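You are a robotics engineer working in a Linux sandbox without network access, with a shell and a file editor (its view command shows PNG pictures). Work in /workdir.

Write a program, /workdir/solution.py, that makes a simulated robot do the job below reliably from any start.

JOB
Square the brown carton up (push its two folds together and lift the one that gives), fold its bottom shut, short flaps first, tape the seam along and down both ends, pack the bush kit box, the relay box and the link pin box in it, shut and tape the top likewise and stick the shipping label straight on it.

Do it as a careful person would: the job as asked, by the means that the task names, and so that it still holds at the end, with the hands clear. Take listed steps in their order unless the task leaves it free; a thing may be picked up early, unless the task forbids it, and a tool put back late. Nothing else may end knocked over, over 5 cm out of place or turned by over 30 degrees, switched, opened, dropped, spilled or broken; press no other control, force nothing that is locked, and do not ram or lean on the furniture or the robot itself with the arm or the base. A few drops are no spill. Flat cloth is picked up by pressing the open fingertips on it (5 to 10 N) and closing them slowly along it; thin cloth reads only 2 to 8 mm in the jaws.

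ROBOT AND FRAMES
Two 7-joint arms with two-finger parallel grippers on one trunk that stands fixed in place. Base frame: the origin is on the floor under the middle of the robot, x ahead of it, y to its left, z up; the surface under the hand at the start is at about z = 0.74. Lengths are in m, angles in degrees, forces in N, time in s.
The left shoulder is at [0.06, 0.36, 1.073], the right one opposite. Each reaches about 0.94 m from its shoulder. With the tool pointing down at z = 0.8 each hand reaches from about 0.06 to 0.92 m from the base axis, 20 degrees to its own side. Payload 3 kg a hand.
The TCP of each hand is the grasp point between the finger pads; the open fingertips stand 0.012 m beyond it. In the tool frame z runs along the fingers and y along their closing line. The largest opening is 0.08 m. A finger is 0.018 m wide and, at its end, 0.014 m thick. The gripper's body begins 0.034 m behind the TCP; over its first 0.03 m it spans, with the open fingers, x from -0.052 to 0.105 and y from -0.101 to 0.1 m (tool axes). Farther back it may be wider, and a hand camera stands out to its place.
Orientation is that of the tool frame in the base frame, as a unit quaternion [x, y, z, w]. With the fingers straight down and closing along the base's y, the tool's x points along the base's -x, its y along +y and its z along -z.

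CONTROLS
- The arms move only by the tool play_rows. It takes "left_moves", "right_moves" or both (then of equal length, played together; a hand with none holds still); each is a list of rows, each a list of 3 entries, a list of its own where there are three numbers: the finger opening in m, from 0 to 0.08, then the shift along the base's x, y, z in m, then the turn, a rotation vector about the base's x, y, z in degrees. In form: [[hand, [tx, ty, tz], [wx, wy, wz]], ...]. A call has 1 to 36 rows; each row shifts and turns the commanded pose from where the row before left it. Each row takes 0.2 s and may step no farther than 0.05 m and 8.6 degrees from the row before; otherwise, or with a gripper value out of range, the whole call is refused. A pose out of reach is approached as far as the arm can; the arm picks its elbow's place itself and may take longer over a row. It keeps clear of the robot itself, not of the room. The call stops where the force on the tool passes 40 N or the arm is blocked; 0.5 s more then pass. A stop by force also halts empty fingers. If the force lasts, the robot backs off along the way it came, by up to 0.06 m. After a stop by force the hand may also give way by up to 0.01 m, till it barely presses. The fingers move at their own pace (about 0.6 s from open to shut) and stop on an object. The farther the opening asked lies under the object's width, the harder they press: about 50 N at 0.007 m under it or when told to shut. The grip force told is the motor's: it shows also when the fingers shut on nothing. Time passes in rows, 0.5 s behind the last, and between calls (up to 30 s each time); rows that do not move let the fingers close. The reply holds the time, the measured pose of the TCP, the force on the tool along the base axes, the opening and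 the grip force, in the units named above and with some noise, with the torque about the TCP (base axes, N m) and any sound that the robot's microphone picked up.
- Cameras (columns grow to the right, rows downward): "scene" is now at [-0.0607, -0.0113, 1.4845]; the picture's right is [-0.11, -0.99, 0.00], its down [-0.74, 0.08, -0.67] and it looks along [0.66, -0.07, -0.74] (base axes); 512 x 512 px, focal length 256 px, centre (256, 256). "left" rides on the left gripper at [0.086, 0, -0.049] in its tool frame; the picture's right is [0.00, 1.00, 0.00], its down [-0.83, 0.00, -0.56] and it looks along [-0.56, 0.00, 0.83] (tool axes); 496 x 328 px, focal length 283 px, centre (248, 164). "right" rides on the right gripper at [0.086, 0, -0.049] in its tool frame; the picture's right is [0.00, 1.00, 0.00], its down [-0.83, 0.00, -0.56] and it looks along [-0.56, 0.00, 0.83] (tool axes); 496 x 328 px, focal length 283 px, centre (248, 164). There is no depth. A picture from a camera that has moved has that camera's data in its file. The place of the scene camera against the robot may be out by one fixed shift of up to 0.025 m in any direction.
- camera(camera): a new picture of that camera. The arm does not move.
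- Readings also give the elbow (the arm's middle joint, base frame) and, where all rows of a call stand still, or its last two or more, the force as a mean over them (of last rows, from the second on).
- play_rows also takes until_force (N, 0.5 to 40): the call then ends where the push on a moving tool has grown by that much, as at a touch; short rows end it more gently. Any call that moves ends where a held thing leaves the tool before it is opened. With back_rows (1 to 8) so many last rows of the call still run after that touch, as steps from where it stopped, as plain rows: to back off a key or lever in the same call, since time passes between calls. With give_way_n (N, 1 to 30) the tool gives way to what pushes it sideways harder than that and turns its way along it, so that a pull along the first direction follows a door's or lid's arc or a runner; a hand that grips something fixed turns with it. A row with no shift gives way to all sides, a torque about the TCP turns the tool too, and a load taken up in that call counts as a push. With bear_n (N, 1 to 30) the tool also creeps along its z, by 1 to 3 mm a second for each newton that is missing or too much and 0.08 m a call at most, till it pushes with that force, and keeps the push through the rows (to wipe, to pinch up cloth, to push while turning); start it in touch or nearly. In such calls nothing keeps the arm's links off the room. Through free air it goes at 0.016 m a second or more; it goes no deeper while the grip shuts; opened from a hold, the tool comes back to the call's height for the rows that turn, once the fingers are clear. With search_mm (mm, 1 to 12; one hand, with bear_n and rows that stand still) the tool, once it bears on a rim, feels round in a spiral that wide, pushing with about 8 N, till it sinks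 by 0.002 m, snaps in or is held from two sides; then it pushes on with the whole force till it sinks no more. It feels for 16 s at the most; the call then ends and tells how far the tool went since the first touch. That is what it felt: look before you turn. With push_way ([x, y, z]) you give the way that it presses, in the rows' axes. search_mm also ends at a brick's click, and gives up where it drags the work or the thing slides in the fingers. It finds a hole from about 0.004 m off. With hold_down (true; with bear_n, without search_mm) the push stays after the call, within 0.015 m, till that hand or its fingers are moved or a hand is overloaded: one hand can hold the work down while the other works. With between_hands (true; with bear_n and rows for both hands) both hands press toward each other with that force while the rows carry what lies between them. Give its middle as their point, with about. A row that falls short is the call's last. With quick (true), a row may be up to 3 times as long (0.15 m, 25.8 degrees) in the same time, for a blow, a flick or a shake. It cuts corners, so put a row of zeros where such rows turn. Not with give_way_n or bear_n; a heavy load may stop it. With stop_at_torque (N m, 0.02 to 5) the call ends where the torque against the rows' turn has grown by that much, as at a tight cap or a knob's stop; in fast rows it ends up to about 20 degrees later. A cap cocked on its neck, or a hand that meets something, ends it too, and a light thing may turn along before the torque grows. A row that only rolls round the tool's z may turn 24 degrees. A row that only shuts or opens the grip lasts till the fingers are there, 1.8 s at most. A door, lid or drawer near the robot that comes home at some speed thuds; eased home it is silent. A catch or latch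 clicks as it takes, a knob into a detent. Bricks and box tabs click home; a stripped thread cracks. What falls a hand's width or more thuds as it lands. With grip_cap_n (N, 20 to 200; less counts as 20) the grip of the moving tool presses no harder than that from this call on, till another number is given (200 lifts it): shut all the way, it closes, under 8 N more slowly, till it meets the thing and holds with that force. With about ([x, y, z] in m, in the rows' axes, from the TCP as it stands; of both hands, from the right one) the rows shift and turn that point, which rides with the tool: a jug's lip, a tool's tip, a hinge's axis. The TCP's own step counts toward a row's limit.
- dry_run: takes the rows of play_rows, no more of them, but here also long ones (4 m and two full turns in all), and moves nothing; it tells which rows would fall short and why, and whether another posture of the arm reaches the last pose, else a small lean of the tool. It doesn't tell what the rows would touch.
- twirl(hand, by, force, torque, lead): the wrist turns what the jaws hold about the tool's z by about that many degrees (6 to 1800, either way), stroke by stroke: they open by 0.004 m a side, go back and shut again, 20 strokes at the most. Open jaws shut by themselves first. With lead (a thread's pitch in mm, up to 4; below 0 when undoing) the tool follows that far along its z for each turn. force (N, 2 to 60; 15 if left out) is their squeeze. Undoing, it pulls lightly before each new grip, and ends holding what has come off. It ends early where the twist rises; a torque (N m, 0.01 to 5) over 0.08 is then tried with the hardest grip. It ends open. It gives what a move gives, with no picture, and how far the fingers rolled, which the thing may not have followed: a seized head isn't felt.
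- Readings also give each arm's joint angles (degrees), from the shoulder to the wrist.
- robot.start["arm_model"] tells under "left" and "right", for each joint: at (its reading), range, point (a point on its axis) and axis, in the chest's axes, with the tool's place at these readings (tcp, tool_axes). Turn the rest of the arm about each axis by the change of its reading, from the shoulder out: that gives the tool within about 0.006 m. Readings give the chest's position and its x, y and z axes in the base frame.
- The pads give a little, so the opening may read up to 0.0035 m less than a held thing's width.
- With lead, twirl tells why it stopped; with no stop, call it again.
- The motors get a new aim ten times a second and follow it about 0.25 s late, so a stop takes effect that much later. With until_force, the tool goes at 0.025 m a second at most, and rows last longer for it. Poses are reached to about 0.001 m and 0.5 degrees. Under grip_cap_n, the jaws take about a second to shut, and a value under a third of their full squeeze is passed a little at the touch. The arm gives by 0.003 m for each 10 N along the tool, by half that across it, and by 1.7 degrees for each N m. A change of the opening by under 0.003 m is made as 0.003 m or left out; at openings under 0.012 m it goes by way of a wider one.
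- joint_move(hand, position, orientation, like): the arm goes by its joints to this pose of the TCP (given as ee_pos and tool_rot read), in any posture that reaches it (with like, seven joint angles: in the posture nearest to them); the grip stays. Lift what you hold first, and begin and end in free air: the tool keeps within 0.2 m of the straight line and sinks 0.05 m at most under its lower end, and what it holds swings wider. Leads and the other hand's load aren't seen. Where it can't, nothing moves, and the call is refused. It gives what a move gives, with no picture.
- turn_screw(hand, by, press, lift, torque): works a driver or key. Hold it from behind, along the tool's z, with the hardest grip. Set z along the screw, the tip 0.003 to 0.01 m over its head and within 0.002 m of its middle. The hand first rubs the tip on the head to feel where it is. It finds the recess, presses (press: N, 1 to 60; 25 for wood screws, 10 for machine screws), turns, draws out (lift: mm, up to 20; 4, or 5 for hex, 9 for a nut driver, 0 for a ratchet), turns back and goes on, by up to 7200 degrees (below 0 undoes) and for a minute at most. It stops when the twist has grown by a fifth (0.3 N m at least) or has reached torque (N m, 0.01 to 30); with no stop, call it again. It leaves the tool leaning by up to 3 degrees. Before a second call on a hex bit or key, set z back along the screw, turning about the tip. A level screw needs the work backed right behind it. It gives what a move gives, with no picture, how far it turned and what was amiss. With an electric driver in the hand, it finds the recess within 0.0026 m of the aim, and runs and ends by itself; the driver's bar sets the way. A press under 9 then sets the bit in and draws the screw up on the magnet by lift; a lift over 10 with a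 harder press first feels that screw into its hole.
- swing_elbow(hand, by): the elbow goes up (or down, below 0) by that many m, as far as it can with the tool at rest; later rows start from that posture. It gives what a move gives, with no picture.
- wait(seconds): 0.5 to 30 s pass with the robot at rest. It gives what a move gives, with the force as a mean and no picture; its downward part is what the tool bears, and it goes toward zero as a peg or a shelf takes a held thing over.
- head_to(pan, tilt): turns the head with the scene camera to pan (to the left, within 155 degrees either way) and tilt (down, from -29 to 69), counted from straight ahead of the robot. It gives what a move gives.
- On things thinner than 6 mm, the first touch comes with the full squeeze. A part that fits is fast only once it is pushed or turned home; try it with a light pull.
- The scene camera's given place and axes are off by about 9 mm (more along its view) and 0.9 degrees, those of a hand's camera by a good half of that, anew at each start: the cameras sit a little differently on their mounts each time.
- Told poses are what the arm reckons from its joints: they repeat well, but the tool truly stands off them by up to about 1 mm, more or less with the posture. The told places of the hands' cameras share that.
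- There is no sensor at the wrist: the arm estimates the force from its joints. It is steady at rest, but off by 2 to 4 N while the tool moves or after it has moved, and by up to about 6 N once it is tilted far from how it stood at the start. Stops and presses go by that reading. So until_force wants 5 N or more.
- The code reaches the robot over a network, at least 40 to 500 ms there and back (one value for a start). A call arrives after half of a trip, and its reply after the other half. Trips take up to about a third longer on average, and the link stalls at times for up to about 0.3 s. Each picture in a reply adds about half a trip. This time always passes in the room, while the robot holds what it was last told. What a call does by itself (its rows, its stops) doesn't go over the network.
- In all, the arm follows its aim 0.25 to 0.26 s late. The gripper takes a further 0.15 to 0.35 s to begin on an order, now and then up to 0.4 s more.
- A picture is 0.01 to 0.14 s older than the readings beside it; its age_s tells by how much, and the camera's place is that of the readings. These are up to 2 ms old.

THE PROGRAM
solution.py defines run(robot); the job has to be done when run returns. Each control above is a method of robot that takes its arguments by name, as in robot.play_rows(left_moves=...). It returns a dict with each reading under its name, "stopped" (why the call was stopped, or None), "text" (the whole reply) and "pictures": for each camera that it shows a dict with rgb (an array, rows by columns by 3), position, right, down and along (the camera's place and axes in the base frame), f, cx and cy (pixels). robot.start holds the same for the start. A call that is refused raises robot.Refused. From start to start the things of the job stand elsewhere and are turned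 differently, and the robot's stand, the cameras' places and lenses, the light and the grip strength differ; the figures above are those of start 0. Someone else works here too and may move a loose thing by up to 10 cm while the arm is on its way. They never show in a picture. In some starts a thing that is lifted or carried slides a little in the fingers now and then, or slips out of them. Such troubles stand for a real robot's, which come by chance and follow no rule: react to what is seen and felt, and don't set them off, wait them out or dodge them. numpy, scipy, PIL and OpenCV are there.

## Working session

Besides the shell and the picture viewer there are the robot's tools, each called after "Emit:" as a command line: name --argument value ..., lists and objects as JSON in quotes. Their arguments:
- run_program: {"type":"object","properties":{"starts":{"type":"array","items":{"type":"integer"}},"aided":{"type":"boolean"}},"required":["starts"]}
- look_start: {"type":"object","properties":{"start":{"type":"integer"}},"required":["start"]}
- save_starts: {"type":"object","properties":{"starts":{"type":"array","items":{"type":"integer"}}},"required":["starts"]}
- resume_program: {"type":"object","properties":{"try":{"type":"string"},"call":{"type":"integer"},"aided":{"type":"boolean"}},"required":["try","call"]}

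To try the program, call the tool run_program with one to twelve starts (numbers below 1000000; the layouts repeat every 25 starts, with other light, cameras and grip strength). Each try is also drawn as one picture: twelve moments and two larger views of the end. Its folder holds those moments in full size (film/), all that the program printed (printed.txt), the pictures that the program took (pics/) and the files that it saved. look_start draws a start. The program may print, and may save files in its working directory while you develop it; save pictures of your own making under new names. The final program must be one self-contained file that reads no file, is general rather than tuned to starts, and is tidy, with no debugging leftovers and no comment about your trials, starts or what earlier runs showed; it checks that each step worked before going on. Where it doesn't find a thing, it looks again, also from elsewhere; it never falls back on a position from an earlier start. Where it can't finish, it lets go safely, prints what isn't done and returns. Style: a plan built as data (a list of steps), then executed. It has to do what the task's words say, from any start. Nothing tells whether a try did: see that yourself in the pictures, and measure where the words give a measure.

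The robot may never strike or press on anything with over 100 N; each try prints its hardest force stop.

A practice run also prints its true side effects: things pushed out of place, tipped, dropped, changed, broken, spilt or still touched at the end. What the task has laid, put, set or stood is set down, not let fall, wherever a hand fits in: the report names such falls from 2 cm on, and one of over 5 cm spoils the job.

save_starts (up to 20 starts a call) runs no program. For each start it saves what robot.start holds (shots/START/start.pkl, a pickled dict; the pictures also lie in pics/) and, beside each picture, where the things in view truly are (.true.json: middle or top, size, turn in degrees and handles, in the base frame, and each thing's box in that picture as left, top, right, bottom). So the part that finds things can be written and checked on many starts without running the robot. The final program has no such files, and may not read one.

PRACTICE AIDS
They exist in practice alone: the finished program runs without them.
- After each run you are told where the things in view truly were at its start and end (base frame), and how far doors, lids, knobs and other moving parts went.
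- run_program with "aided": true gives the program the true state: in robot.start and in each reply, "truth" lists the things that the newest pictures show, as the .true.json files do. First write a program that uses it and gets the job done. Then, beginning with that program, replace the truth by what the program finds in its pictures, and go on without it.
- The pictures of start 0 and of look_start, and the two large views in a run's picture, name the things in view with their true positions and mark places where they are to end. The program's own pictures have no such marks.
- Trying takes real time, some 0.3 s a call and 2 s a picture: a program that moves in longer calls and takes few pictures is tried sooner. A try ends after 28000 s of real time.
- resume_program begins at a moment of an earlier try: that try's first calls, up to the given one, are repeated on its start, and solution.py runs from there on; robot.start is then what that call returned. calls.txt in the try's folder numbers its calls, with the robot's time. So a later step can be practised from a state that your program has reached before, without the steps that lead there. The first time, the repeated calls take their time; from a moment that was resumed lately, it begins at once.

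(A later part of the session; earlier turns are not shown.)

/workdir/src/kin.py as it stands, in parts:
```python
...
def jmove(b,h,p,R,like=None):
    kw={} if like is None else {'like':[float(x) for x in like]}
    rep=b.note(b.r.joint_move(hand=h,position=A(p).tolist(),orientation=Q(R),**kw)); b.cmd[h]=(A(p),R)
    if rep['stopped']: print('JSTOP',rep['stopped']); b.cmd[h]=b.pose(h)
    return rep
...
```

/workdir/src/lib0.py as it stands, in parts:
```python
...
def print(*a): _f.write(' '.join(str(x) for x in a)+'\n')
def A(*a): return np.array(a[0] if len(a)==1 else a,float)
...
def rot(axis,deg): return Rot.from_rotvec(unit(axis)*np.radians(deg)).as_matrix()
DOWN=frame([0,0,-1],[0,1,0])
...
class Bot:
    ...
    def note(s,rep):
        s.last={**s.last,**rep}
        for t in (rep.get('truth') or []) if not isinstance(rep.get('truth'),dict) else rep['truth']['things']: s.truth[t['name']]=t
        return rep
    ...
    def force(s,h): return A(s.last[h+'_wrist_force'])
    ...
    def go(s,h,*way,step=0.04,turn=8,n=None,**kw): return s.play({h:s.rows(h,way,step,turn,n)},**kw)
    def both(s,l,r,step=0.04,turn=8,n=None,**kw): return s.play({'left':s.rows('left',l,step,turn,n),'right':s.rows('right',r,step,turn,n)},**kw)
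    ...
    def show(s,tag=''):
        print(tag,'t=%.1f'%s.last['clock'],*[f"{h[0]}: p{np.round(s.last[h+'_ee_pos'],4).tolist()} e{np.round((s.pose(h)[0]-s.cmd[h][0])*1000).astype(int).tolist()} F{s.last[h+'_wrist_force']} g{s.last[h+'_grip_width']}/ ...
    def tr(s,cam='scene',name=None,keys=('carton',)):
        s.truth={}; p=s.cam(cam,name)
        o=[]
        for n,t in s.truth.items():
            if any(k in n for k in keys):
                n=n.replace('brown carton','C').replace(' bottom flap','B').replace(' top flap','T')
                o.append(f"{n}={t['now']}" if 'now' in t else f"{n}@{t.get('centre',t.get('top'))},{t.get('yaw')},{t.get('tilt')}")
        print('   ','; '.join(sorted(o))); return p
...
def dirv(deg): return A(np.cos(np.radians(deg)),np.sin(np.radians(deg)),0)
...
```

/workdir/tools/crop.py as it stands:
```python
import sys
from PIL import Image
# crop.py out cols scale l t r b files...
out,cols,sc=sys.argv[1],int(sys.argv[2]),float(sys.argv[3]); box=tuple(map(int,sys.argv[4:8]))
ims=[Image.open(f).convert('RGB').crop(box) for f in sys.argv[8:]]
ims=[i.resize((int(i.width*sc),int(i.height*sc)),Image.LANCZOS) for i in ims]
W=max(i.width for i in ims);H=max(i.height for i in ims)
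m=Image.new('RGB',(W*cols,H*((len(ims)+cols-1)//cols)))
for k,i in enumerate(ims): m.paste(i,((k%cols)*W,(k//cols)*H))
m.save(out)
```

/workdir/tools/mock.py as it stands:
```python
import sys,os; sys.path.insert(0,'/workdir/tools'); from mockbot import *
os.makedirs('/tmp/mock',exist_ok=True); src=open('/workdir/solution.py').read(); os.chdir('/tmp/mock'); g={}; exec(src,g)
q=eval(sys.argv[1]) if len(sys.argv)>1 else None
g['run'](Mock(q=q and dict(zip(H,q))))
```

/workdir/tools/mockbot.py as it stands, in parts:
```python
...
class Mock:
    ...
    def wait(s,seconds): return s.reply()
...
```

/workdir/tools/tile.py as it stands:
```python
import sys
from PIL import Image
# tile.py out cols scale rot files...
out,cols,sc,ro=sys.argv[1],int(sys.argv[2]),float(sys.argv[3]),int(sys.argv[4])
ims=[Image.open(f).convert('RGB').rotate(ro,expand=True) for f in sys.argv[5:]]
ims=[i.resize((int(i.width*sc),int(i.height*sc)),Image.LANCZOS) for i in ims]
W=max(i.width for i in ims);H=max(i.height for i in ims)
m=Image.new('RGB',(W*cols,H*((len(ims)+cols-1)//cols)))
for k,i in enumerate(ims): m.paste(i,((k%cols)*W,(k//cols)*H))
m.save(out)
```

View /workdir/view/a.png

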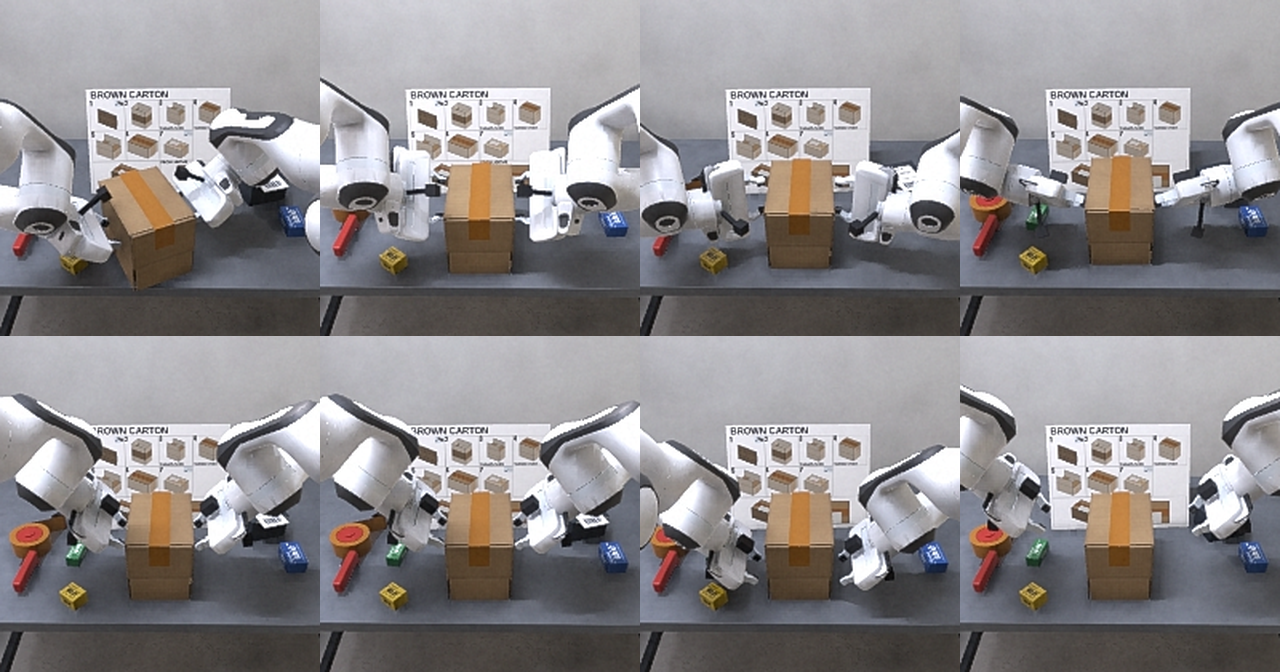

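```bash
cd /workdir; ls runs/*/r90.png; for d in $(ls runs/01*/r90.png); do d=$(dirname $d); echo $d; grep -A1 -E "^carry" $d/log.txt | cut -c1-420 | sed 's/\[[-0-9., ]*\] \[[-0-9., ]*\]$//' | tail -12; done | tail -16; head -30 runs/019_start0/log.txt | cut -c1-150
```

```text
runs/018_start0/r90.png
runs/040_start0/r90.png
runs/018_start0
carry left F -14.7 -3.7 e -9.7 0.9; right F 13.3 -6.0 e 7.1 -0.8; 
carry left F -14.7 -2.3 e -9.5 1.6; right F 11.8 -4.3 e 6.6 -0.9; 
    C left wall=135.0
carry left F -14.6 -1.1 e -9.3 1.7; right F 12.9 -4.0 e 6.7 -0.7; 
    C back wall=45.0; C backB=0.0; C frontB=0.1; C frontT=0.0; C inside@[0.739, -0.006, 0.993],-146.0,None; C left wall=135.0; C leftB=0.0; C leftT=0.0; C right wall=135.0; C rightB=-0.0; C rightT=-0.0; C@[0.696, 0.057, 0.948],-146.0,90
carry left F -13.7 -1.3 e -9.3 2.6; right F 11.8 -3.6 e 6.7 -0.3; 
    C back wall=45.0; C backB=0.0; C frontB=0.1; C frontT=0.0; C inside@[0.739, -0.007, 0.913],-146.0,None; C left wall=135.0; C leftB=0.0; C leftT=0.0; C right wall=135.0; C rightB=-0.0; C rightT=-0.0; C@[0.697, 0.057, 0.868],-146.0,90
carry l F[-2, 17, -1] e[0, 9, -1] q[-40, 53, 54, 107, 71, 53, -51]; r F[-1, -15, -5] e[0, -9, 0] q[-31, 69, 59, 86, 44, 59, -32];
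carry l F[-10, 19, -1] e[-2, 9, -1] q[-48, 49, 64, 122, 96, 42, -73]; r F[8, -18, -5] e[4, -11, -1] q[-19, 77, 55, 60, 34, 80, -23];
    C left wall=135.0
carry l F[-12, 19, 2] e[-3, 8, -1] q[-43, 58, 55, 118, 93, 44, -79]; r F[7, -17, -4] e[3, -11, 0] q[-15, 86, 52, 51, 32, 83, -26];
carry l F[-2, 1, -3] e[-2, 0, -1] q[-44, 57, 56, 121, 93, 44, -79]; r F[-3, 1, -1] e[-3, 1, 2] q[-12, 89, 52, 44, 32, 87, -24];
    C left wall=127.6
carry l F[-1, 1, -2] e[-2, 0, -2] q[-48, 56, 56, 124, 92, 45, -79]; r F[-4, -1, 0] e[-4, 0, 2] q[-6, 95, 54, 26, 30, 94, -20];
    C left wall=110.3
FAR right row 1 (row 1: the arm is stretched; short by 0.011 m and 0.0 degrees)
carry l F[-1, 1, -2] e[0, 0, 0] q[-49, 55, 56, 125, 92, 46, -79]; r F[-4, -1, -1] e[0, 0, 0] q[-6, 95, 54, 26, 29, 94, -20];
    C left wall=106.3
FAR right row 1 (row 1: joint 2 at its end (1 is at the shoulder); short by 0.012 m and 0.0 degrees)
carry l F[1, 0, -3] e[0, 0, 0] q[-51, 54, 56, 127, 91, 46, -80]; r F[-2, -1, 1] e[0, 0, 0] q[-8, 95, 56, 29, 27, 93, -20];
    C left wall=100.2
    C back wall=81.3; C backB=-0.0; C backT=0.1; C frontB=0.1; C frontT=0.1; C inside@[0.693, 0.033, 0.911],-86.0,None; C left wall=98.7; C leftB=0.0;
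look l F[-2, 2, -3] e[0, 1, 1] q[-75, 32, 83, 122, 68, 66, -124]; r F[-3, 1, -1] e[0, 0, 0] q[-62, 13, 61, 122, 80, 85, 53];
```

```bash
cd /workdir; cat > src/ex28.py <<'E'
def run(robot):
    b=Bot(robot)
    C=A(0.699,0.065,0.9185); d=dirv(25); n=dirv(115)
    c0=C-Z*0.06; G=[0.07]
    def side(s,c,phi,tilt,press,yaw=0):
        Y=rot(Z,yaw); Qm=Y@rot(n,phi); m=-n*s; t=np.radians(tilt)
        z=m*np.cos(t)-Z*np.sin(t); x=m*np.sin(t)+Z*np.cos(t); R=np.column_stack([x,np.cross(z,x),z])
        tip=-m*(0.0785-press); p=tip-z*0.012-x*0.009*np.clip(tilt/8,-1,1)
        return c+Qm@p,Qm@R,G[0]
    def to(tag,c,phi,tilt,press,look=False,yaw=-10,**kw):
        b.both([side(1,c,phi,tilt,press,yaw)],[side(-1,c,phi,tilt,press,yaw)],**{'step':0.02,'turn':6,**kw}); print(tag,'Fn %.1f %.1f Fz %.1f %.1f'%(b.force('left')@n,b.force('right')@n,b.force('left')[2],b.force('right')[2]),b.last['left_ft_torque'],b.last['right_ft_torque'])
        if look: b.tr(name=tag,keys=('inside','carton@'))
    to('sq',c0,0,35,0.004,yaw=0); to('y',c0,0,35,0.004,yaw=-20)
    for g,t,pr in((0.07,35,0.012),(0.07,15,0.006),(0.07,0,0.006),(0.0,0,0.006),(0.0,35,0.006)):
        to('o',c0,0,t,-0.008,yaw=-20); G[0]=g; to('o',c0,0,t,-0.008,yaw=-20); to('sq',c0,0,t,pr,yaw=-20,step=0.005); to('l%d_%d'%(g*100,t),c0+Z*0.015,0,t,pr,True,yaw=-20,step=0.003); to('dn',c0,0,t,pr,yaw=-20,step=0.003)
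E
cat src/lib0.py src/kin.py src/ex28.py > solution.py; python3 tools/mock.py "[[11,30,0,119,100,42,39],[10,67,7,53,48,80,60]]" | grep '<<<'
```

```text
(no output)
```

Emit:
resume_program --try "040_start0" --call 164 --aided true

```text
start 0: the program ran to its end; ended at 276 s after 32 calls; force stops 0; side effects: parcel is still touched; parcel back is still touched; picture: runs/042_start0/film.png
truly, at the start (base frame, m): bush kit box middle [0.807, -0.333, 0.758], turned 5.0 degrees; brown carton inside top [0.671, 0.071, 0.818], turned -97.0 degrees; relay box middle [0.65, 0.245, 0.758], turned -128.0 degrees; link pin box middle [0.824, 0.265, 0.755], turned -10.0 degrees; shipping label middle [0.933, -0.275, 0.815], turned -71.0 degrees; brown carton back bottom flap middle [0.609, -0.072, 0.751], turned to 0.0 degrees (shut 90.0, open 0.0); brown carton back wall middle [0.697, -0.083, 0.751], turned to 178.0 degrees (shut 90.0, open 0.0); brown carton left bottom flap middle [0.635, 0.111, 0.748], turned to 0.0 degrees (shut 90.0, open 0.0); brown carton back top flap middle [0.785, -0.094, 0.751], turned to 0.0 degrees (shut 90.0, open 0.0); brown carton front bottom flap middle [0.627, 0.076, 0.742], turned to 0.0 degrees (shut 90.0, open 0.0); brown carton left wall middle [0.719, 0.101, 0.748], turned to 2.0 degrees (shut 90.0, open 0.0); brown carton left top flap middle [0.804, 0.09, 0.748], turned to 0.0 degrees (shut 90.0, open 0.0); brown carton front top flap middle [0.803, 0.055, 0.742], turned to 0.0 degrees (shut 90.0, open 0.0); label feeder middle [0.958, -0.266, 0.777], turned -71.0 degrees; red tape gun middle [0.818, 0.395, 0.769], turned -4.0 degrees
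truly, at the end (base frame, m): brown carton middle [0.692, 0.142, 0.866], turned -175.0 degrees; bush kit box middle [0.807, -0.333, 0.758], turned 5.0 degrees; brown carton inside top [0.698, 0.066, 0.911], turned -175.0 degrees; relay box middle [0.65, 0.245, 0.758], turned -128.0 degrees; link pin box middle [0.824, 0.265, 0.755], turned -10.0 degrees; brown carton back wall middle [0.708, -0.011, 0.866], turned to 89.1 degrees (shut 90.0, open 0.0); brown carton back bottom flap middle [0.704, 0.027, 0.917], turned to 90.0 degrees (shut 90.0, open 0.0); brown carton front bottom flap middle [0.695, 0.104, 0.917], turned to 89.9 degrees (shut 90.0, open 0.0); brown carton front top flap middle [0.692, 0.142, 0.778], turned to 0.6 degrees (shut 90.0, open 0.0); brown carton back top flap middle [0.707, -0.01, 0.778], turned to 0.7 degrees (shut 90.0, open 0.0); brown carton left bottom flap middle [0.773, 0.071, 0.913], turned to 89.7 degrees (shut 90.0, open 0.0); brown carton right bottom flap middle [0.626, 0.06, 0.913], turned to 89.7 degrees (shut 90.0, open 0.0); brown carton left wall middle [0.811, 0.075, 0.866], turned to 90.9 degrees (shut 90.0, open 0.0); brown carton right wall middle [0.588, 0.056, 0.866], turned to 90.9 degrees (shut 90.0, open 0.0); brown carton right top flap middle [0.588, 0.056, 0.782], turned to 0.0 degrees (shut 90.0, open 0.0); red tape gun middle [0.819, 0.393, 0.769], turned -4.0 degrees
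truly, parts that move: brown carton back bottom flap turns from 90 (shut) to 0 (open) degrees: 0 at the start, 0 to 90.1 on the way, 90 at the end; brown carton back wall turns from 90 (shut) to 0 (open) degrees: 178 at the start, 89.1 to 178 on the way, 89.1 at the end; brown carton left bottom flap turns from 90 (shut) to 0 (open) degrees: 0 at the start, 0 to 89.8 on the way, 89.7 at the end; brown carton back top flap turns from 90 (shut) to 0 (open) degrees: 0 at the start, 0 to 1 on the way, 0.7 at the end; brown carton front bottom flap turns from 90 (shut) to 0 (open) degrees: 0 at the start, 0 to 90 on the way, 89.9 at the end; brown carton left wall turns from 90 (shut) to 0 (open) degrees: 2 at the start, 2 to 90.9 on the way, 90.9 at the end; brown carton left top flap turns from 90 (shut) to 0 (open) degrees: 0 at the start, 0 to 0 on the way, 0 at the end; brown carton front top flap turns from 90 (shut) to 0 (open) degrees: 0 at the start, 0 to 1.1 on the way, 0.6 at the end
```

```bash
cd /workdir; tools/M 60 | grep -v '^o ' | cut -c1-200
```

```text
/workdir/runs/042_start0/
sq Fn 8.8 -7.7 Fz -2.4 -1.4 [-0.3, -0.01, 0.15] [-0.2, -0.08, -0.18]
y Fn 8.6 -6.0 Fz -2.6 -2.4 [-0.39, 0.02, 0.12] [0.2, -0.06, -0.18]
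sq Fn 20.5 -16.2 Fz -1.8 -2.1 [-0.32, -0.11, -0.12] [0.0, -0.35, 0.07]
l7_35 Fn 19.8 -17.6 Fz -2.9 -3.0 [-0.47, -0.06, -0.17] [0.05, -0.08, 0.18]
    C inside@[0.695, 0.064, 0.911],-175.0,None
dn Fn 18.9 -16.0 Fz -0.7 -3.3 [-0.31, 0.02, -0.12] [-0.11, -0.24, 0.18]
sq Fn 11.6 -7.5 Fz -2.6 -2.0 [-0.52, -0.07, 0.12] [0.05, -0.09, 0.08]
l7_15 Fn 10.2 -7.7 Fz -4.8 -2.1 [-0.59, -0.12, 0.01] [-0.08, -0.16, -0.18]
    C inside@[0.696, 0.065, 0.925],-175.0,None
dn Fn 10.2 -8.7 Fz -0.6 -0.7 [-0.42, 0.04, 0.06] [0.13, -0.01, 0.02]
sq Fn 13.1 -8.6 Fz -2.3 1.9 [-0.61, -0.01, 0.32] [0.0, -0.05, -0.26]
l7_0 Fn 11.6 -7.9 Fz -5.2 -2.4 [-0.64, -0.01, 0.21] [-0.04, 0.0, -0.13]
    C inside@[0.697, 0.065, 0.925],-175.0,None
dn Fn 12.9 -7.7 Fz 1.5 1.4 [-0.39, 0.04, 0.22] [-0.09, 0.04, -0.39]
sq Fn 12.8 -7.0 Fz -0.5 0.7 [-0.52, 0.0, 0.4] [-0.15, -0.07, -0.32]
l0_0 Fn 12.5 -8.2 Fz -4.8 -2.6 [-0.56, -0.12, 0.37] [0.07, 0.12, -0.45]
    C inside@[0.699, 0.066, 0.925],-175.0,None
dn Fn 13.0 -7.5 Fz 1.1 -2.0 [-0.27, -0.07, 0.43] [0.13, 0.13, -0.27]
sq Fn 11.6 -7.4 Fz -2.2 -1.6 [-0.55, -0.09, 0.24] [-0.06, -0.05, -0.19]
l0_35 Fn 10.8 -8.0 Fz -3.3 -1.9 [-0.59, -0.03, 0.03] [-0.03, -0.12, -0.16]
    C inside@[0.698, 0.066, 0.911],-175.0,None
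dn Fn 11.2 -7.8 Fz -0.9 -1.7 [-0.33, -0.1, 0.19] [-0.03, -0.05, -0.06]
196 275.9 s play_rows
```

```bash
cd /workdir; cat > src/ex29.py <<'E'
def run(robot):
    b=Bot(robot); Y=A(0,1,0); X=A(1,0,0)
    def side(s,c,seam,phi,tilt,press,g=0.07):
        # phi: 0 camera down, 90 toward the robot, 180 up; tilt>0 leans the wrist away from the camera
        m=-Y*s; t=np.radians(tilt); z=m*np.cos(t)-Z*np.sin(t); x=-m*np.sin(t)-Z*np.cos(t); R=np.column_stack([x,np.cross(z,x),z])
        Qm=rot(Z,seam)@rot(Y,phi); p=-m*(0.0785-press)-z*0.012+x*0.009*np.clip(tilt/8,-1,1)
        return c+Qm@p,Qm@R,g
    def to(tag,c,seam,phi,tilt,press,look=False,**kw):
        b.both([side(1,c,seam,phi,tilt,press)],[side(-1,c,seam,phi,tilt,press)],**{'step':0.02,'turn':6,**kw}); print(tag,'Fy %.1f %.1f Fz %.1f %.1f'%(b.force('left')[1],b.force('right')[1],b.force('left')[2],b.force('right')[2]))
        if look: b.tr(name=tag,keys=('inside','carton@'))
    C=A(0.699,0.065,0.9185); c=C-Z*0.022-dirv(25)*0.045
    p,R,_=side(1,c+Z*0.1,25,0,45,-0.04); jmove(b,'left',p,R,[20,25,-10,115,80,45,-120])
    p,R,_=side(-1,c+Z*0.1,25,0,45,-0.04); jmove(b,'right',p,R,[10,55,5,60,40,80,-110])
    to('pre',c,25,0,45,-0.015); to('sq',c,25,0,45,0.004,True,step=0.005)
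    c1=A(0.70-0.045,0.03,c[2]); to('y',(c+c1)/2,12.5,0,45,0.004); to('y',c1,0,0,35,0.004); to('t',c1,0,0,12,0.004); to('t',c1,0,0,12,0.007,True)
    def roll(c,off,phi0,t0,t1,xc):
        # off: grip point from the carton's middle (x,z) at the start; the carton's half sizes (hx,hz) give the lift
        hx,hz=off[2:]; o=A(off[0],0,off[1])
        for a in range(0,91,15):
            Qm=rot(Y,a); low=hx*np.sin(np.radians(a))+hz*np.cos(np.radians(a))
            mid=A(xc,c[1],0.74+low+0.015); to('r%d'%(phi0+a),mid+Qm@o,0,phi0+a,t0+(t1-t0)*a/90,0.007,a in(0,45,90))
        e=mid+Qm@o-Z*0.015; to('dn',e,0,phi0+90,t1,0.007,step=0.004); to('rel',e,0,phi0+90,t1,-0.008,True,step=0.005); return e
    e=roll(c1,(-0.045,0.0675,0.114,0.0895),0,12,0,0.70)
    c2=A(0.70,0.03,e[2]); to('mv',c2,0,90,0,-0.008); to('sq',c2,0,90,0,0.007,step=0.005)
    e=roll(c2,(0.0,0.045,0.0895,0.114),90,0,-14,0.70)
    to('up',e+Z*0.2,0,180,-14,-0.08,True)
E
cat src/lib0.py src/kin.py src/ex29.py > solution.py; python3 tools/mock.py "[[1,31,-3,89,2,60,-7],[-86,40,97,124,-32,52,-34]]"
```

```text
  1 l m41 e0 z1.01 [26,4,-11,132,74,35,-110]  
  2 r m58 e0 z1.01 [9,40,6,75,41,79,-115]  
  3 l m42 e0 z0.92 [26,18,-8,127,90,33,-126] r m52 e0 z0.92 [11,47,6,79,43,70,-120]  
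  4 l m47 e0 z0.92 [27,20,-7,124,90,32,-124] r m52 e0 z0.92 [12,46,7,80,43,68,-119]  
  5 l m51 e0 z0.92 [25,23,-9,119,78,43,-124] r m56 e0 z0.92 [12,37,7,96,52,56,-119]  
  6 l m57 e0 z0.91 [18,30,-8,110,76,60,-132] r m63 e0 z0.91 [6,33,13,107,71,49,-128]  
  7 l m60 e0 z0.86 [8,38,-3,107,89,78,-144] r m58 e0 z0.86 [-4,41,18,105,84,65,-143]  
  8 l m60 e0 z0.86 [9,38,-3,107,89,78,-144] r m58 e0 z0.86 [-3,41,18,105,85,64,-143]  
  9 l m62 e0 z0.88 [9,36,-3,108,89,78,-143] r m60 e0 z0.88 [-4,39,18,106,85,65,-142]  
 10 l m62 e0 z0.89 [8,36,-3,103,87,82,-124] r m60 e0 z0.89 [-4,39,18,102,82,69,-122]  
 11 l m60 e0 z0.92 [6,38,-3,98,87,86,-106] r m58 e0 z0.92 [-4,41,18,96,81,73,-104]  
 12 l m57 e0 z0.93 [5,41,-2,93,88,88,-89] r m55 e0 z0.93 [-4,44,18,91,81,75,-87]  
 13 l m53 e0 z0.92 [5,46,-1,87,89,89,-73] r m50 e0 z0.92 [-4,48,18,85,82,76,-71]  
 14 l m48 e0 z0.90 [4,51,-1,82,91,89,-58] r m45 e0 z0.90 [-3,53,17,80,83,76,-57]  
 15 l m42 e0 z0.86 [4,57,0,77,93,88,-43] r m39 e0 z0.86 [-2,59,17,75,84,75,-43]  
 16 l m40 e0 z0.84 [4,58,0,76,93,88,-44] r m37 e0 z0.84 [-2,61,17,73,84,76,-43]  
 17 l m40 e0 z0.84 [3,58,0,76,92,89,-44] r m38 e0 z0.84 [-3,61,16,74,83,77,-44]  
 18 l m43 e0 z0.84 [3,48,0,95,92,89,-53] r m41 e0 z0.84 [-6,50,18,94,86,76,-53]  
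 19 l m51 e0 z0.84 [3,48,1,95,93,87,-53] r m48 e0 z0.84 [-5,51,18,93,87,74,-52]  
 20 l m53 e0 z0.86 [3,46,1,96,93,87,-52] r m50 e0 z0.86 [-5,49,19,94,87,74,-52]  
 21 l m53 e0 z0.87 [4,44,1,96,94,85,-35] r m50 e0 z0.87 [-5,47,19,93,89,72,-35]  
 22 l m54 e0 z0.88 [4,44,1,94,95,82,-19] r m51 e0 z0.88 [-4,47,18,92,89,70,-19]  
 23 l m53 e0 z0.89 [5,45,0,92,94,80,-3] r m51 e0 z0.89 [-3,48,17,90,88,67,-3]  
 24 l m51 e0 z0.87 [6,47,-1,90,92,78,13] r m48 e0 z0.87 [-1,50,16,88,86,66,13]  
 25 l m47 e0 z0.85 [6,51,-1,87,89,77,28] r m45 e0 z0.85 [1,53,14,84,83,65,29]  
 26 l m42 e0 z0.81 [7,56,-3,82,86,77,43] r m40 e0 z0.81 [2,58,12,79,79,66,45]  
 27 l m40 e0 z0.80 [7,58,-2,80,86,77,43] r m38 e0 z0.80 [3,60,12,78,79,66,45]  
 28 l m40 e0 z0.80 [6,58,-3,81,86,78,42] r m38 e0 z0.80 [1,60,12,79,79,67,44]  
 29 l m43 e0 z0.82 [2,36,-7,89,80,87,54] r m41 e0 z0.82 [-5,37,10,90,75,76,56]  
```

Emit:
resume_program --try "040_start0" --call 161 --aided true

```text
start 0: the program ran to its end; ended at 273 s after 40 calls; force stops 1, the hardest at 40 N; side effects: none; picture: runs/043_start0/film.png
truly, at the start (base frame, m): bush kit box middle [0.807, -0.333, 0.758], turned 5.0 degrees; brown carton inside top [0.671, 0.071, 0.818], turned -97.0 degrees; relay box middle [0.65, 0.245, 0.758], turned -128.0 degrees; link pin box middle [0.824, 0.265, 0.755], turned -10.0 degrees; shipping label middle [0.933, -0.275, 0.815], turned -71.0 degrees; brown carton back bottom flap middle [0.609, -0.072, 0.751], turned to 0.0 degrees (shut 90.0, open 0.0); brown carton back wall middle [0.697, -0.083, 0.751], turned to 178.0 degrees (shut 90.0, open 0.0); brown carton left bottom flap middle [0.635, 0.111, 0.748], turned to 0.0 degrees (shut 90.0, open 0.0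); brown carton back top flap middle [0.785, -0.094, 0.751], turned to 0.0 degrees (shut 90.0, open 0.0); brown carton front bottom flap middle [0.627, 0.076, 0.742], turned to 0.0 degrees (shut 90.0, open 0.0); brown carton left wall middle [0.719, 0.101, 0.748], turned to 2.0 degrees (shut 90.0, open 0.0); brown carton left top flap middle [0.804, 0.09, 0.748], turned to 0.0 degrees (shut 90.0, open 0.0); brown carton front top flap middle [0.803, 0.055, 0.742], turned to 0.0 degrees (shut 90.0, open 0.0); label feeder middle [0.958, -0.266, 0.777], turned -71.0 degrees; red tape gun middle [0.818, 0.395, 0.769], turned -4.0 degrees
truly, at the end (base frame, m): brown carton middle [0.751, 0.107, 0.792], turned 0.0 degrees; bush kit box middle [0.807, -0.333, 0.758], turned 5.0 degrees; relay box middle [0.65, 0.245, 0.758], turned -128.0 degrees; link pin box middle [0.824, 0.265, 0.755], turned -10.0 degrees; shipping label middle [0.933, -0.275, 0.815], turned -71.0 degrees; brown carton front top flap middle [0.751, 0.106, 0.881], turned to 1.4 degrees (shut 90.0, open 0.0); brown carton back top flap middle [0.749, -0.046, 0.881], turned to 1.4 degrees (shut 90.0, open 0.0); brown carton left top flap middle [0.639, 0.03, 0.877], turned to 1.3 degrees (shut 90.0, open 0.0); brown carton back wall middle [0.749, -0.047, 0.792], turned to 89.3 degrees (shut 90.0, open 0.0); brown carton right top flap middle [0.861, 0.03, 0.877], turned to 0.0 degrees (shut 90.0, open 0.0); brown carton left wall middle [0.638, 0.03, 0.792], turned to 90.7 degrees (shut 90.0, open 0.0); brown carton right wall middle [0.861, 0.03, 0.792], turned to 90.7 degrees (shut 90.0, open 0.0); brown carton front bottom flap middle [0.751, 0.069, 0.742], turned to 90.0 degrees (shut 90.0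, open 0.0); brown carton left bottom flap middle [0.676, 0.03, 0.745], turned to 89.7 degrees (shut 90.0, open 0.0); red tape gun middle [0.819, 0.393, 0.769], turned -4.0 degrees; brown carton right bottom flap middle [0.823, 0.031, 0.745], turned to 89.7 degrees (shut 90.0, open 0.0)
truly, parts that move: brown carton back bottom flap turns from 90 (shut) to 0 (open) degrees: 0 at the start, 0 to 90.1 on the way, 90 at the end; brown carton back wall turns from 90 (shut) to 0 (open) degrees: 178 at the start, 89.1 to 178 on the way, 89.3 at the end; brown carton left bottom flap turns from 90 (shut) to 0 (open) degrees: 0 at the start, 0 to 89.7 on the way, 89.7 at the end; brown carton back top flap turns from 90 (shut) to 0 (open) degrees: 0 at the start, 0 to 6.8 on the way, 1.4 at the end; brown carton front bottom flap turns from 90 (shut) to 0 (open) degrees: 0 at the start, 0 to 90 on the way, 90 at the end; brown carton left wall turns from 90 (shut) to 0 (open) degrees: 2 at the start, 2 to 90.9 on the way, 90.7 at the end; brown carton left top flap turns from 90 (shut) to 0 (open) degrees: 0 at the start, 0 to 1.3 on the way, 1.3 at the end; brown carton front top flap turns from 90 (shut) to 0 (open) degrees: 0 at the start, 0 to 7.3 on the way, 1.4 at the end
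```

```bash
cd /workdir; tools/M 60 | cut -c1-200 | paste -sd' ' | sed 's/   */ /g' | fold -w 220; python3 tools/crop.py view/a.png 4 1.6 150 110 350 320 runs/043_start0/{sq,t,r45,r90,r135,r180,rel,up}.png
```

```text
/workdir/runs/043_start0/ pre Fy 0.4 0.6 Fz 0.5 -0.7 sq Fy 9.8 -9.2 Fz -0.8 -1.9 C inside@[0.699, 0.064, 0.911],-155.0,None y Fy 9.6 -7.4 Fz -1.0 -2.2 y Fy 8.5 -5.8 Fz -1.6 -0.1 t Fy 7.6 -6.7 Fz -1.7 -3.2 t Fy 11.8 -11.0
 Fz -1.2 -1.7 C inside@[0.73, 0.031, 0.911],-179.0,None r0 Fy 13.1 -10.2 Fz -3.9 -3.8 C inside@[0.729, 0.03, 0.926],-179.0,None r15 Fy 11.3 -11.0 Fz -3.8 -3.0 r30 Fy 11.9 -8.9 Fz -4.2 -3.3 r45 Fy 15.2 -11.5 Fz -1.9 1.2 r
60 Fy 15.2 -11.0 Fz 2.6 9.2 r75 Fy 14.8 -10.9 Fz -4.1 0.5 r90 Fy 15.3 -13.9 Fz 4.0 10.6 dn Fy 18.4 -11.8 Fz 10.1 8.5 rel Fy 1.4 -0.2 Fz -3.4 -0.9 mv Fy 1.2 -0.1 Fz -3.7 -1.5 sq Fy 15.9 -11.2 Fz -0.3 0.2 r90 Fy 13.5 -10.5
 Fz -2.7 -3.6 r105 Fy 13.1 -9.5 Fz -2.5 -3.2 r120 Fy 12.0 -8.6 Fz -2.5 -2.0 r135 Fy 9.3 -5.9 Fz 2.7 3.6 C inside@[0.805, 0.029, 0.831],0.0,None r150 Fy 10.8 -8.4 Fz 4.2 7.4 r165 Fy 11.5 -10.8 Fz 4.7 6.3 r180 Fy 14.0 -12.
5 Fz 8.4 8.7 STOP stopped in row 4 (right hand): the force on the tool passed its limit at 40 N (the readings are from after the stop); the commande dn Fy 3.3 0.1 Fz -2.4 -1.5 rel Fy 1.4 1.3 Fz -2.7 -2.0 up Fy 1.6 1.1 Fz
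 -3.7 -2.0 201 272.8 s camera
```

View /workdir/view/a.png

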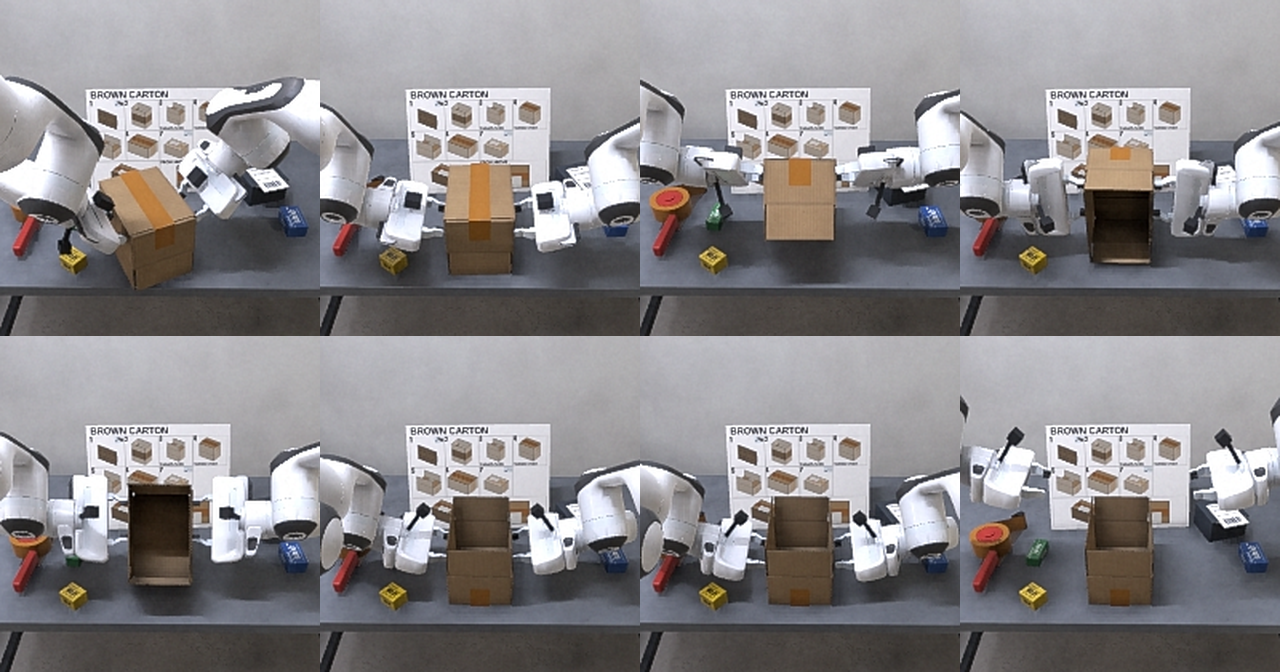

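```bash
cd /workdir; cat > src/ex30.py <<'E'
def run(robot):
    b=Bot(robot); Y=A(0,1,0); X=A(1,0,0); b.grip={'left':0.08,'right':0.08}
    def weigh(h):
        b.note(robot.wait(seconds=1)); return np.round(b.force(h),1).tolist(),b.last[h+'_ft_torque']
    for h,c,yaw,ht,drop in(('right',A(0.807,-0.333,0),5,0.036,0),('left',A(0.824,0.265,0),-10,0.03,0),('left',A(0.65,0.245,0),-38,0.036,1)):
        R=rot(Z,yaw)@DOWN; p=c+Z*(0.74+ht)
        if not drop and (h=='right' or yaw==-10): jmove(b,h,p+Z*0.2,R,[10,20,4,100,0,60,15])
        b.go(h,(p+Z*0.1,R,0.08),(p,R)); b.go(h,(p+Z*0.05,R),step=0.01); print('empty',weigh(h)); b.go(h,(p,R))
        b.go(h,(None,None,0.0),grip_cap_n=20); b.show('grip'); b.go(h,(p+Z*0.05,R),step=0.01); print('held',weigh(h))
        if not drop: b.go(h,(p+Z*0.0005,R),step=0.01); b.go(h,(None,None,0.08)); b.go(h,(p+Z*0.25,R))
    C=A(0.75,0.03,0); R=rot(Z,-90)@DOWN
    b.go('left',(p+Z*0.22,None),(C+Z*0.99,R)); b.go('left',(C+Z*0.90,R),step=0.01); b.tr(name='in',keys=('top flap',)); b.go('left',(None,None,0.08)); b.go('left',(C+Z*1.05,R),(A(0.6,0.3,1.1),DOWN)); b.tr(name='e',keys=('box',))
E
cat src/lib0.py src/kin.py src/ex30.py > solution.py; python3 tools/mock.py "[[2,36,-7,89,80,87,54],[-5,37,10,90,75,76,56]]" | grep '<<<'
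```

```text
(no output)
```

Emit:
resume_program --try "043_start0" --call 201 --aided true

```text
start 0: the program ran to its end; ended at 338 s after 35 calls; force stops 2, the hardest at 54 N; side effects: parcel relay was dropped, not set down; relay box was let fall 15 cm into its place; picture: runs/044_start0/film.png
truly, at the start (base frame, m): bush kit box middle [0.807, -0.333, 0.758], turned 5.0 degrees; brown carton inside top [0.671, 0.071, 0.818], turned -97.0 degrees; relay box middle [0.65, 0.245, 0.758], turned -128.0 degrees; link pin box middle [0.824, 0.265, 0.755], turned -10.0 degrees; shipping label middle [0.933, -0.275, 0.815], turned -71.0 degrees; brown carton back bottom flap middle [0.609, -0.072, 0.751], turned to 0.0 degrees (shut 90.0, open 0.0); brown carton back wall middle [0.697, -0.083, 0.751], turned to 178.0 degrees (shut 90.0, open 0.0); brown carton left bottom flap middle [0.635, 0.111, 0.748], turned to 0.0 degrees (shut 90.0, open 0.0); brown carton back top flap middle [0.785, -0.094, 0.751], turned to 0.0 degrees (shut 90.0, open 0.0); brown carton front bottom flap middle [0.627, 0.076, 0.742], turned to 0.0 degrees (shut 90.0, open 0.0); brown carton left wall middle [0.719, 0.101, 0.748], turned to 2.0 degrees (shut 90.0, open 0.0); brown carton left top flap middle [0.804, 0.09, 0.748], turned to 0.0 degrees (shut 90.0, open 0.0); brown carton front top flap middle [0.803, 0.055, 0.742], turned to 0.0 degrees (shut 90.0, open 0.0); label feeder middle [0.958, -0.266, 0.777], turned -71.0 degrees; red tape gun middle [0.818, 0.395, 0.769], turned -4.0 degrees
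truly, at the end (base frame, m): brown carton middle [0.829, 0.021, 0.854], turned 113.0 degrees; bush kit box middle [0.806, -0.332, 0.758], turned 5.0 degrees; relay box middle [0.752, 0.032, 0.758], turned 179.0 degrees; link pin box middle [0.824, 0.265, 0.755], turned -10.0 degrees; shipping label middle [0.933, -0.275, 0.815], turned -71.0 degrees; brown carton back top flap middle [0.806, -0.155, 0.853], turned to 1.1 degrees (shut 90.0, open 0.0); brown carton right top flap middle [0.78, -0.081, 0.965], turned to 0.0 degrees (shut 90.0, open 0.0); brown carton back wall middle [0.889, -0.121, 0.854], turned to 89.1 degrees (shut 90.0, open 0.0); brown carton right wall middle [0.858, -0.049, 0.965], turned to 90.9 degrees (shut 90.0, open 0.0); label feeder middle [0.958, -0.266, 0.777], turned -71.0 degrees; brown carton back bottom flap middle [0.92, -0.066, 0.853], turned to 90.0 degrees (shut 90.0, open 0.0); brown carton front top flap middle [0.747, -0.014, 0.854], turned to 0.2 degrees (shut 90.0, open 0.0); brown carton left top flap middle [0.781, -0.085, 0.742], turned to 0.9 degrees (shut 90.0, open 0.0); brown carton left bottom flap middle [0.903, -0.034, 0.78], turned to 89.7 degrees (shut 90.0, open 0.0); brown carton left wall middle [0.859, -0.052, 0.742], turned to 90.9 degrees (shut 90.0, open 0.0); red tape gun middle [0.819, 0.393, 0.769], turned -4.0 degrees
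truly, parts that move: brown carton back bottom flap turns from 90 (shut) to 0 (open) degrees: 0 at the start, 0 to 90.1 on the way, 90 at the end; brown carton back wall turns from 90 (shut) to 0 (open) degrees: 178 at the start, 89 to 178 on the way, 89.1 at the end; brown carton left bottom flap turns from 90 (shut) to 0 (open) degrees: 0 at the start, 0 to 89.7 on the way, 89.7 at the end; brown carton back top flap turns from 90 (shut) to 0 (open) degrees: 0 at the start, 0 to 1.9 on the way, 1.1 at the end; brown carton front bottom flap turns from 90 (shut) to 0 (open) degrees: 0 at the start, 0 to 90 on the way, 89.9 at the end; brown carton left wall turns from 90 (shut) to 0 (open) degrees: 2 at the start, 2 to 91 on the way, 90.9 at the end; brown carton left top flap turns from 90 (shut) to 0 (open) degrees: 0 at the start, 0 to 2.8 on the way, 0.9 at the end; brown carton front top flap turns from 90 (shut) to 0 (open) degrees: 0 at the start, -0.6 to 1.1 on the way, 0.2 at the end
```

```bash
cd /workdir; tools/M 60 | cut -c1-220
```

```text
/workdir/runs/044_start0/
empty ([0.0, -1.0, -1.1], [0.12, -0.04, -0.2])
grip t=284.3 l: p[0.7352, 0.2015, 1.0652] e[1, 0, 1] F[-2.0, 2.3, -2.6] g0.0696/0.1 r: p[0.8071, -0.3327, 0.7763] e[0, 0, 0] F[0.3, -0.7, -0.6] g0.0508/18.6
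held ([-1.1, 0.2, -0.8], [-0.15, -0.04, 0.0])
empty ([-0.4, -0.7, -3.1], [0.03, -0.06, -0.15])
grip t=304.9 l: p[0.824, 0.265, 0.7702] e[0, 0, 0] F[-2.3, -0.7, -0.2] g0.0353/16.8 r: p[0.8066, -0.3329, 1.0255] e[0, 0, 0] F[-1.8, 1.6, -0.8] g0.0799/0.1
held ([0.5, -1.3, -3.2], [0.05, 0.05, -0.01])
empty ([-1.0, -1.1, -2.3], [0.12, -0.23, -0.05])
grip t=323.1 l: p[0.6502, 0.2458, 0.7753] e[0, 1, -1] F[-1.0, -0.9, -0.6] g0.0488/19.5 r: p[0.8068, -0.3329, 1.0254] e[0, 0, -1] F[-1.2, 1.1, -1.6] g0.0799/0.0
held ([-1.6, -0.8, -1.0], [0.06, -0.14, -0.06])
STOP stopped in row 9 (left hand): the force on the tool passed its limit at 49 N (the readings are from after the stop); the commanded
    C backT=1.1; C frontT=0.2; C leftT=0.9; C rightT=0.0
(thud)     bush kit box@[0.806, -0.332, 0.758],5.0,0; link pin box@[0.824, 0.265, 0.755],-10.0,0; relay box@[0.752, 0.032, 0.758],179.0,0
236 337.7 s camera
```

```bash
cd /workdir; ls runs/044_start0/film; tail -9 runs/044_start0/calls.txt; python3 tools/crop.py view/a.png 2 2 130 90 380 320 runs/044_start0/{in,e}.png; grep STOP runs/044_start0/log.txt
```

```text
00_226s.png
01_238s.png
02_250s.png
03_264s.png
04_273s.png
05_288s.png
06_288s.png
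07_305s.png
08_323s.png
09_332s.png
10_338s.png
11_338s.png
228 323.1 s play_rows
229 324.9 s play_rows
230 326.6 s wait
231 329.9 s play_rows
232 332.4 s play_rows
233 332.5 s camera
234 334.0 s play_rows
235 337.6 s play_rows
236 337.7 s camera
STOP stopped in row 9 (left hand): the force on the tool passed its limit at 49 N (the readings are from after the stop); the commanded
```

View /workdir/view/a.png

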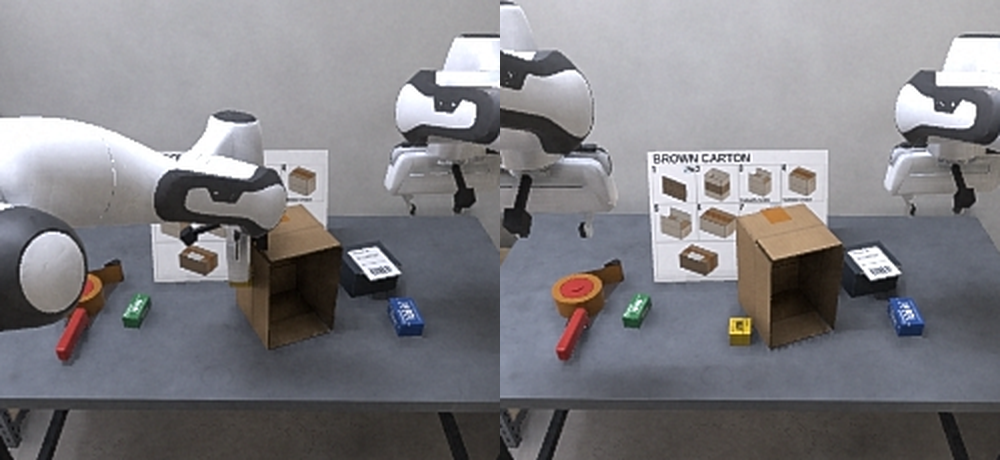

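```bash
cd /workdir; python3 tools/tile.py view/a.png 4 0.6 0 runs/044_start0/film/0{2,3,4,5,6,7,8,9}*.png
```

```text
(no output)
```

View /workdir/view/a.png

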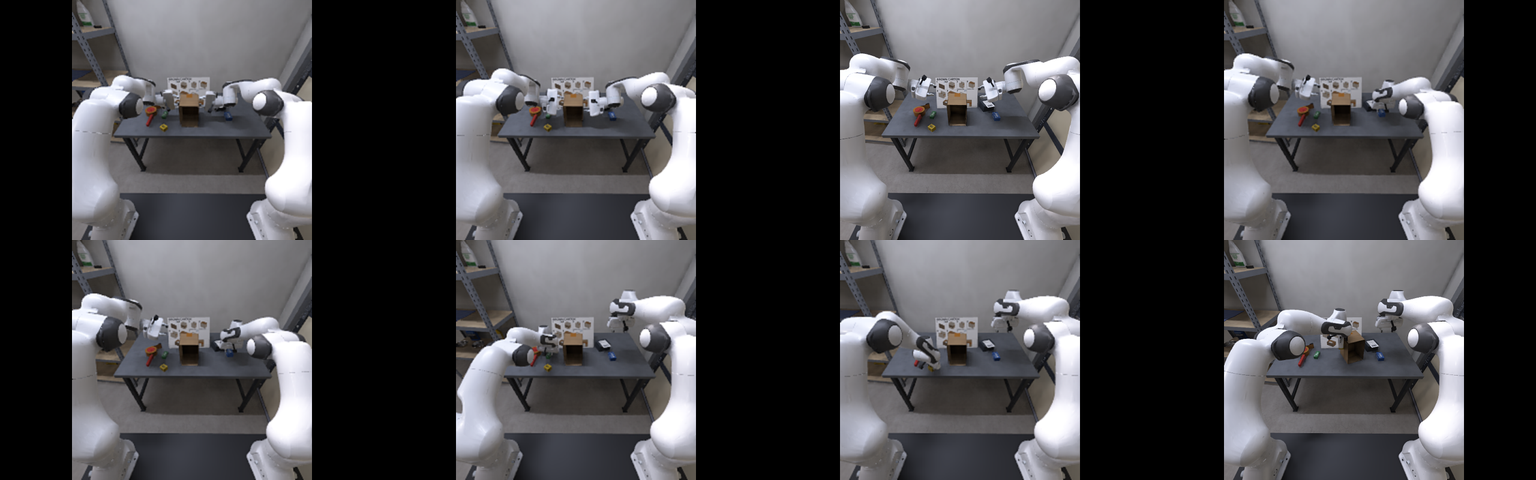

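```bash
cd /workdir; python3 - <<'E'
s=open('src/ex29.py').read()
a=s.index("    p,R,_=side(1,c+Z*0.1"); e=s.index("    def roll(")
s=s[:a]+"""    p,R,_=side(1,c+Z*0.12,25,0,30,-0.04); jmove(b,'left',p,R,[20,25,-10,115,80,45,-120])
    p,R,_=side(-1,c+Z*0.12,25,0,30,-0.04); jmove(b,'right',p,R,[10,55,5,60,40,80,-110])
    to('pre',c,25,0,12,-0.015); to('sq',c,25,0,12,0.007,True,step=0.005); to('up',c+Z*0.015,25,0,12,0.007)
    c1=A(0.68-0.045,0.03,c[2]); to('y',(c+c1)/2+Z*0.015,12.5,0,12,0.007)
"""+s[e:]
s=s.replace("0,12,0,0.70)","0,12,0,0.68)").replace("c2=A(0.70,","c2=A(0.684,").replace("0,-14,0.70)","0,-14,0.68)").replace("(0.0,0.045,","(0.004,0.045,")
s+="""    for h,y in(('left',0.3),('right',-0.3)): jmove(b,h,A(0.6,y,1.1),DOWN,[10,5,4,115,0,60,15])
    b.tr(name='end',keys=('carton',))
"""
open('src/ex29.py','w').write(s)
E
cat src/lib0.py src/kin.py src/ex29.py > solution.py; python3 tools/mock.py "[[1,31,-3,89,2,60,-7],[-86,40,97,124,-32,52,-34]]" | sed -n '1,8p;26,31p'
```

```text
  1 l m40 e0 z1.01 [20,3,-8,134,92,44,-127]  
  2 r m54 e0 z1.01 [2,44,11,72,50,86,-117]  
  3 l m40 e0 z0.86 [15,25,-7,130,117,68,-156] r m37 e0 z0.86 [-1,62,16,67,58,88,-127]  
  4 l m44 e0 z0.86 [16,27,-6,127,119,66,-155] r m37 e0 z0.86 [1,61,17,70,59,86,-128]  
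  5 l m45 e0 z0.88 [17,24,-6,128,118,65,-154] r m40 e0 z0.88 [0,59,17,71,59,86,-127]  
  6 l m47 e0 z0.88 [15,29,-8,121,104,72,-149] r m45 e0 z0.88 [-3,46,19,94,71,73,-135]  
  7 l m55 e0 z0.88 [14,34,-9,112,91,80,-145] r m56 e0 z0.88 [-6,37,22,110,85,63,-144]  
  8 l m63 e0 z0.89 [13,34,-9,108,89,84,-126] r m62 e0 z0.89 [-7,37,21,106,82,68,-124]  
 26 l m43 e0 z0.80 [9,56,-6,86,89,80,40] r m41 e0 z0.80 [-1,57,14,84,79,66,42]  
 27 l m45 e0 z0.81 [6,34,-11,94,82,88,52] r m44 e0 z0.81 [-7,34,13,95,75,75,54]  
 28 l m57 e0 z1.01 [6,-2,1,117,0,65,6]  
 29 r m57 e0 z1.01 [6,-2,1,117,0,65,6]  
```

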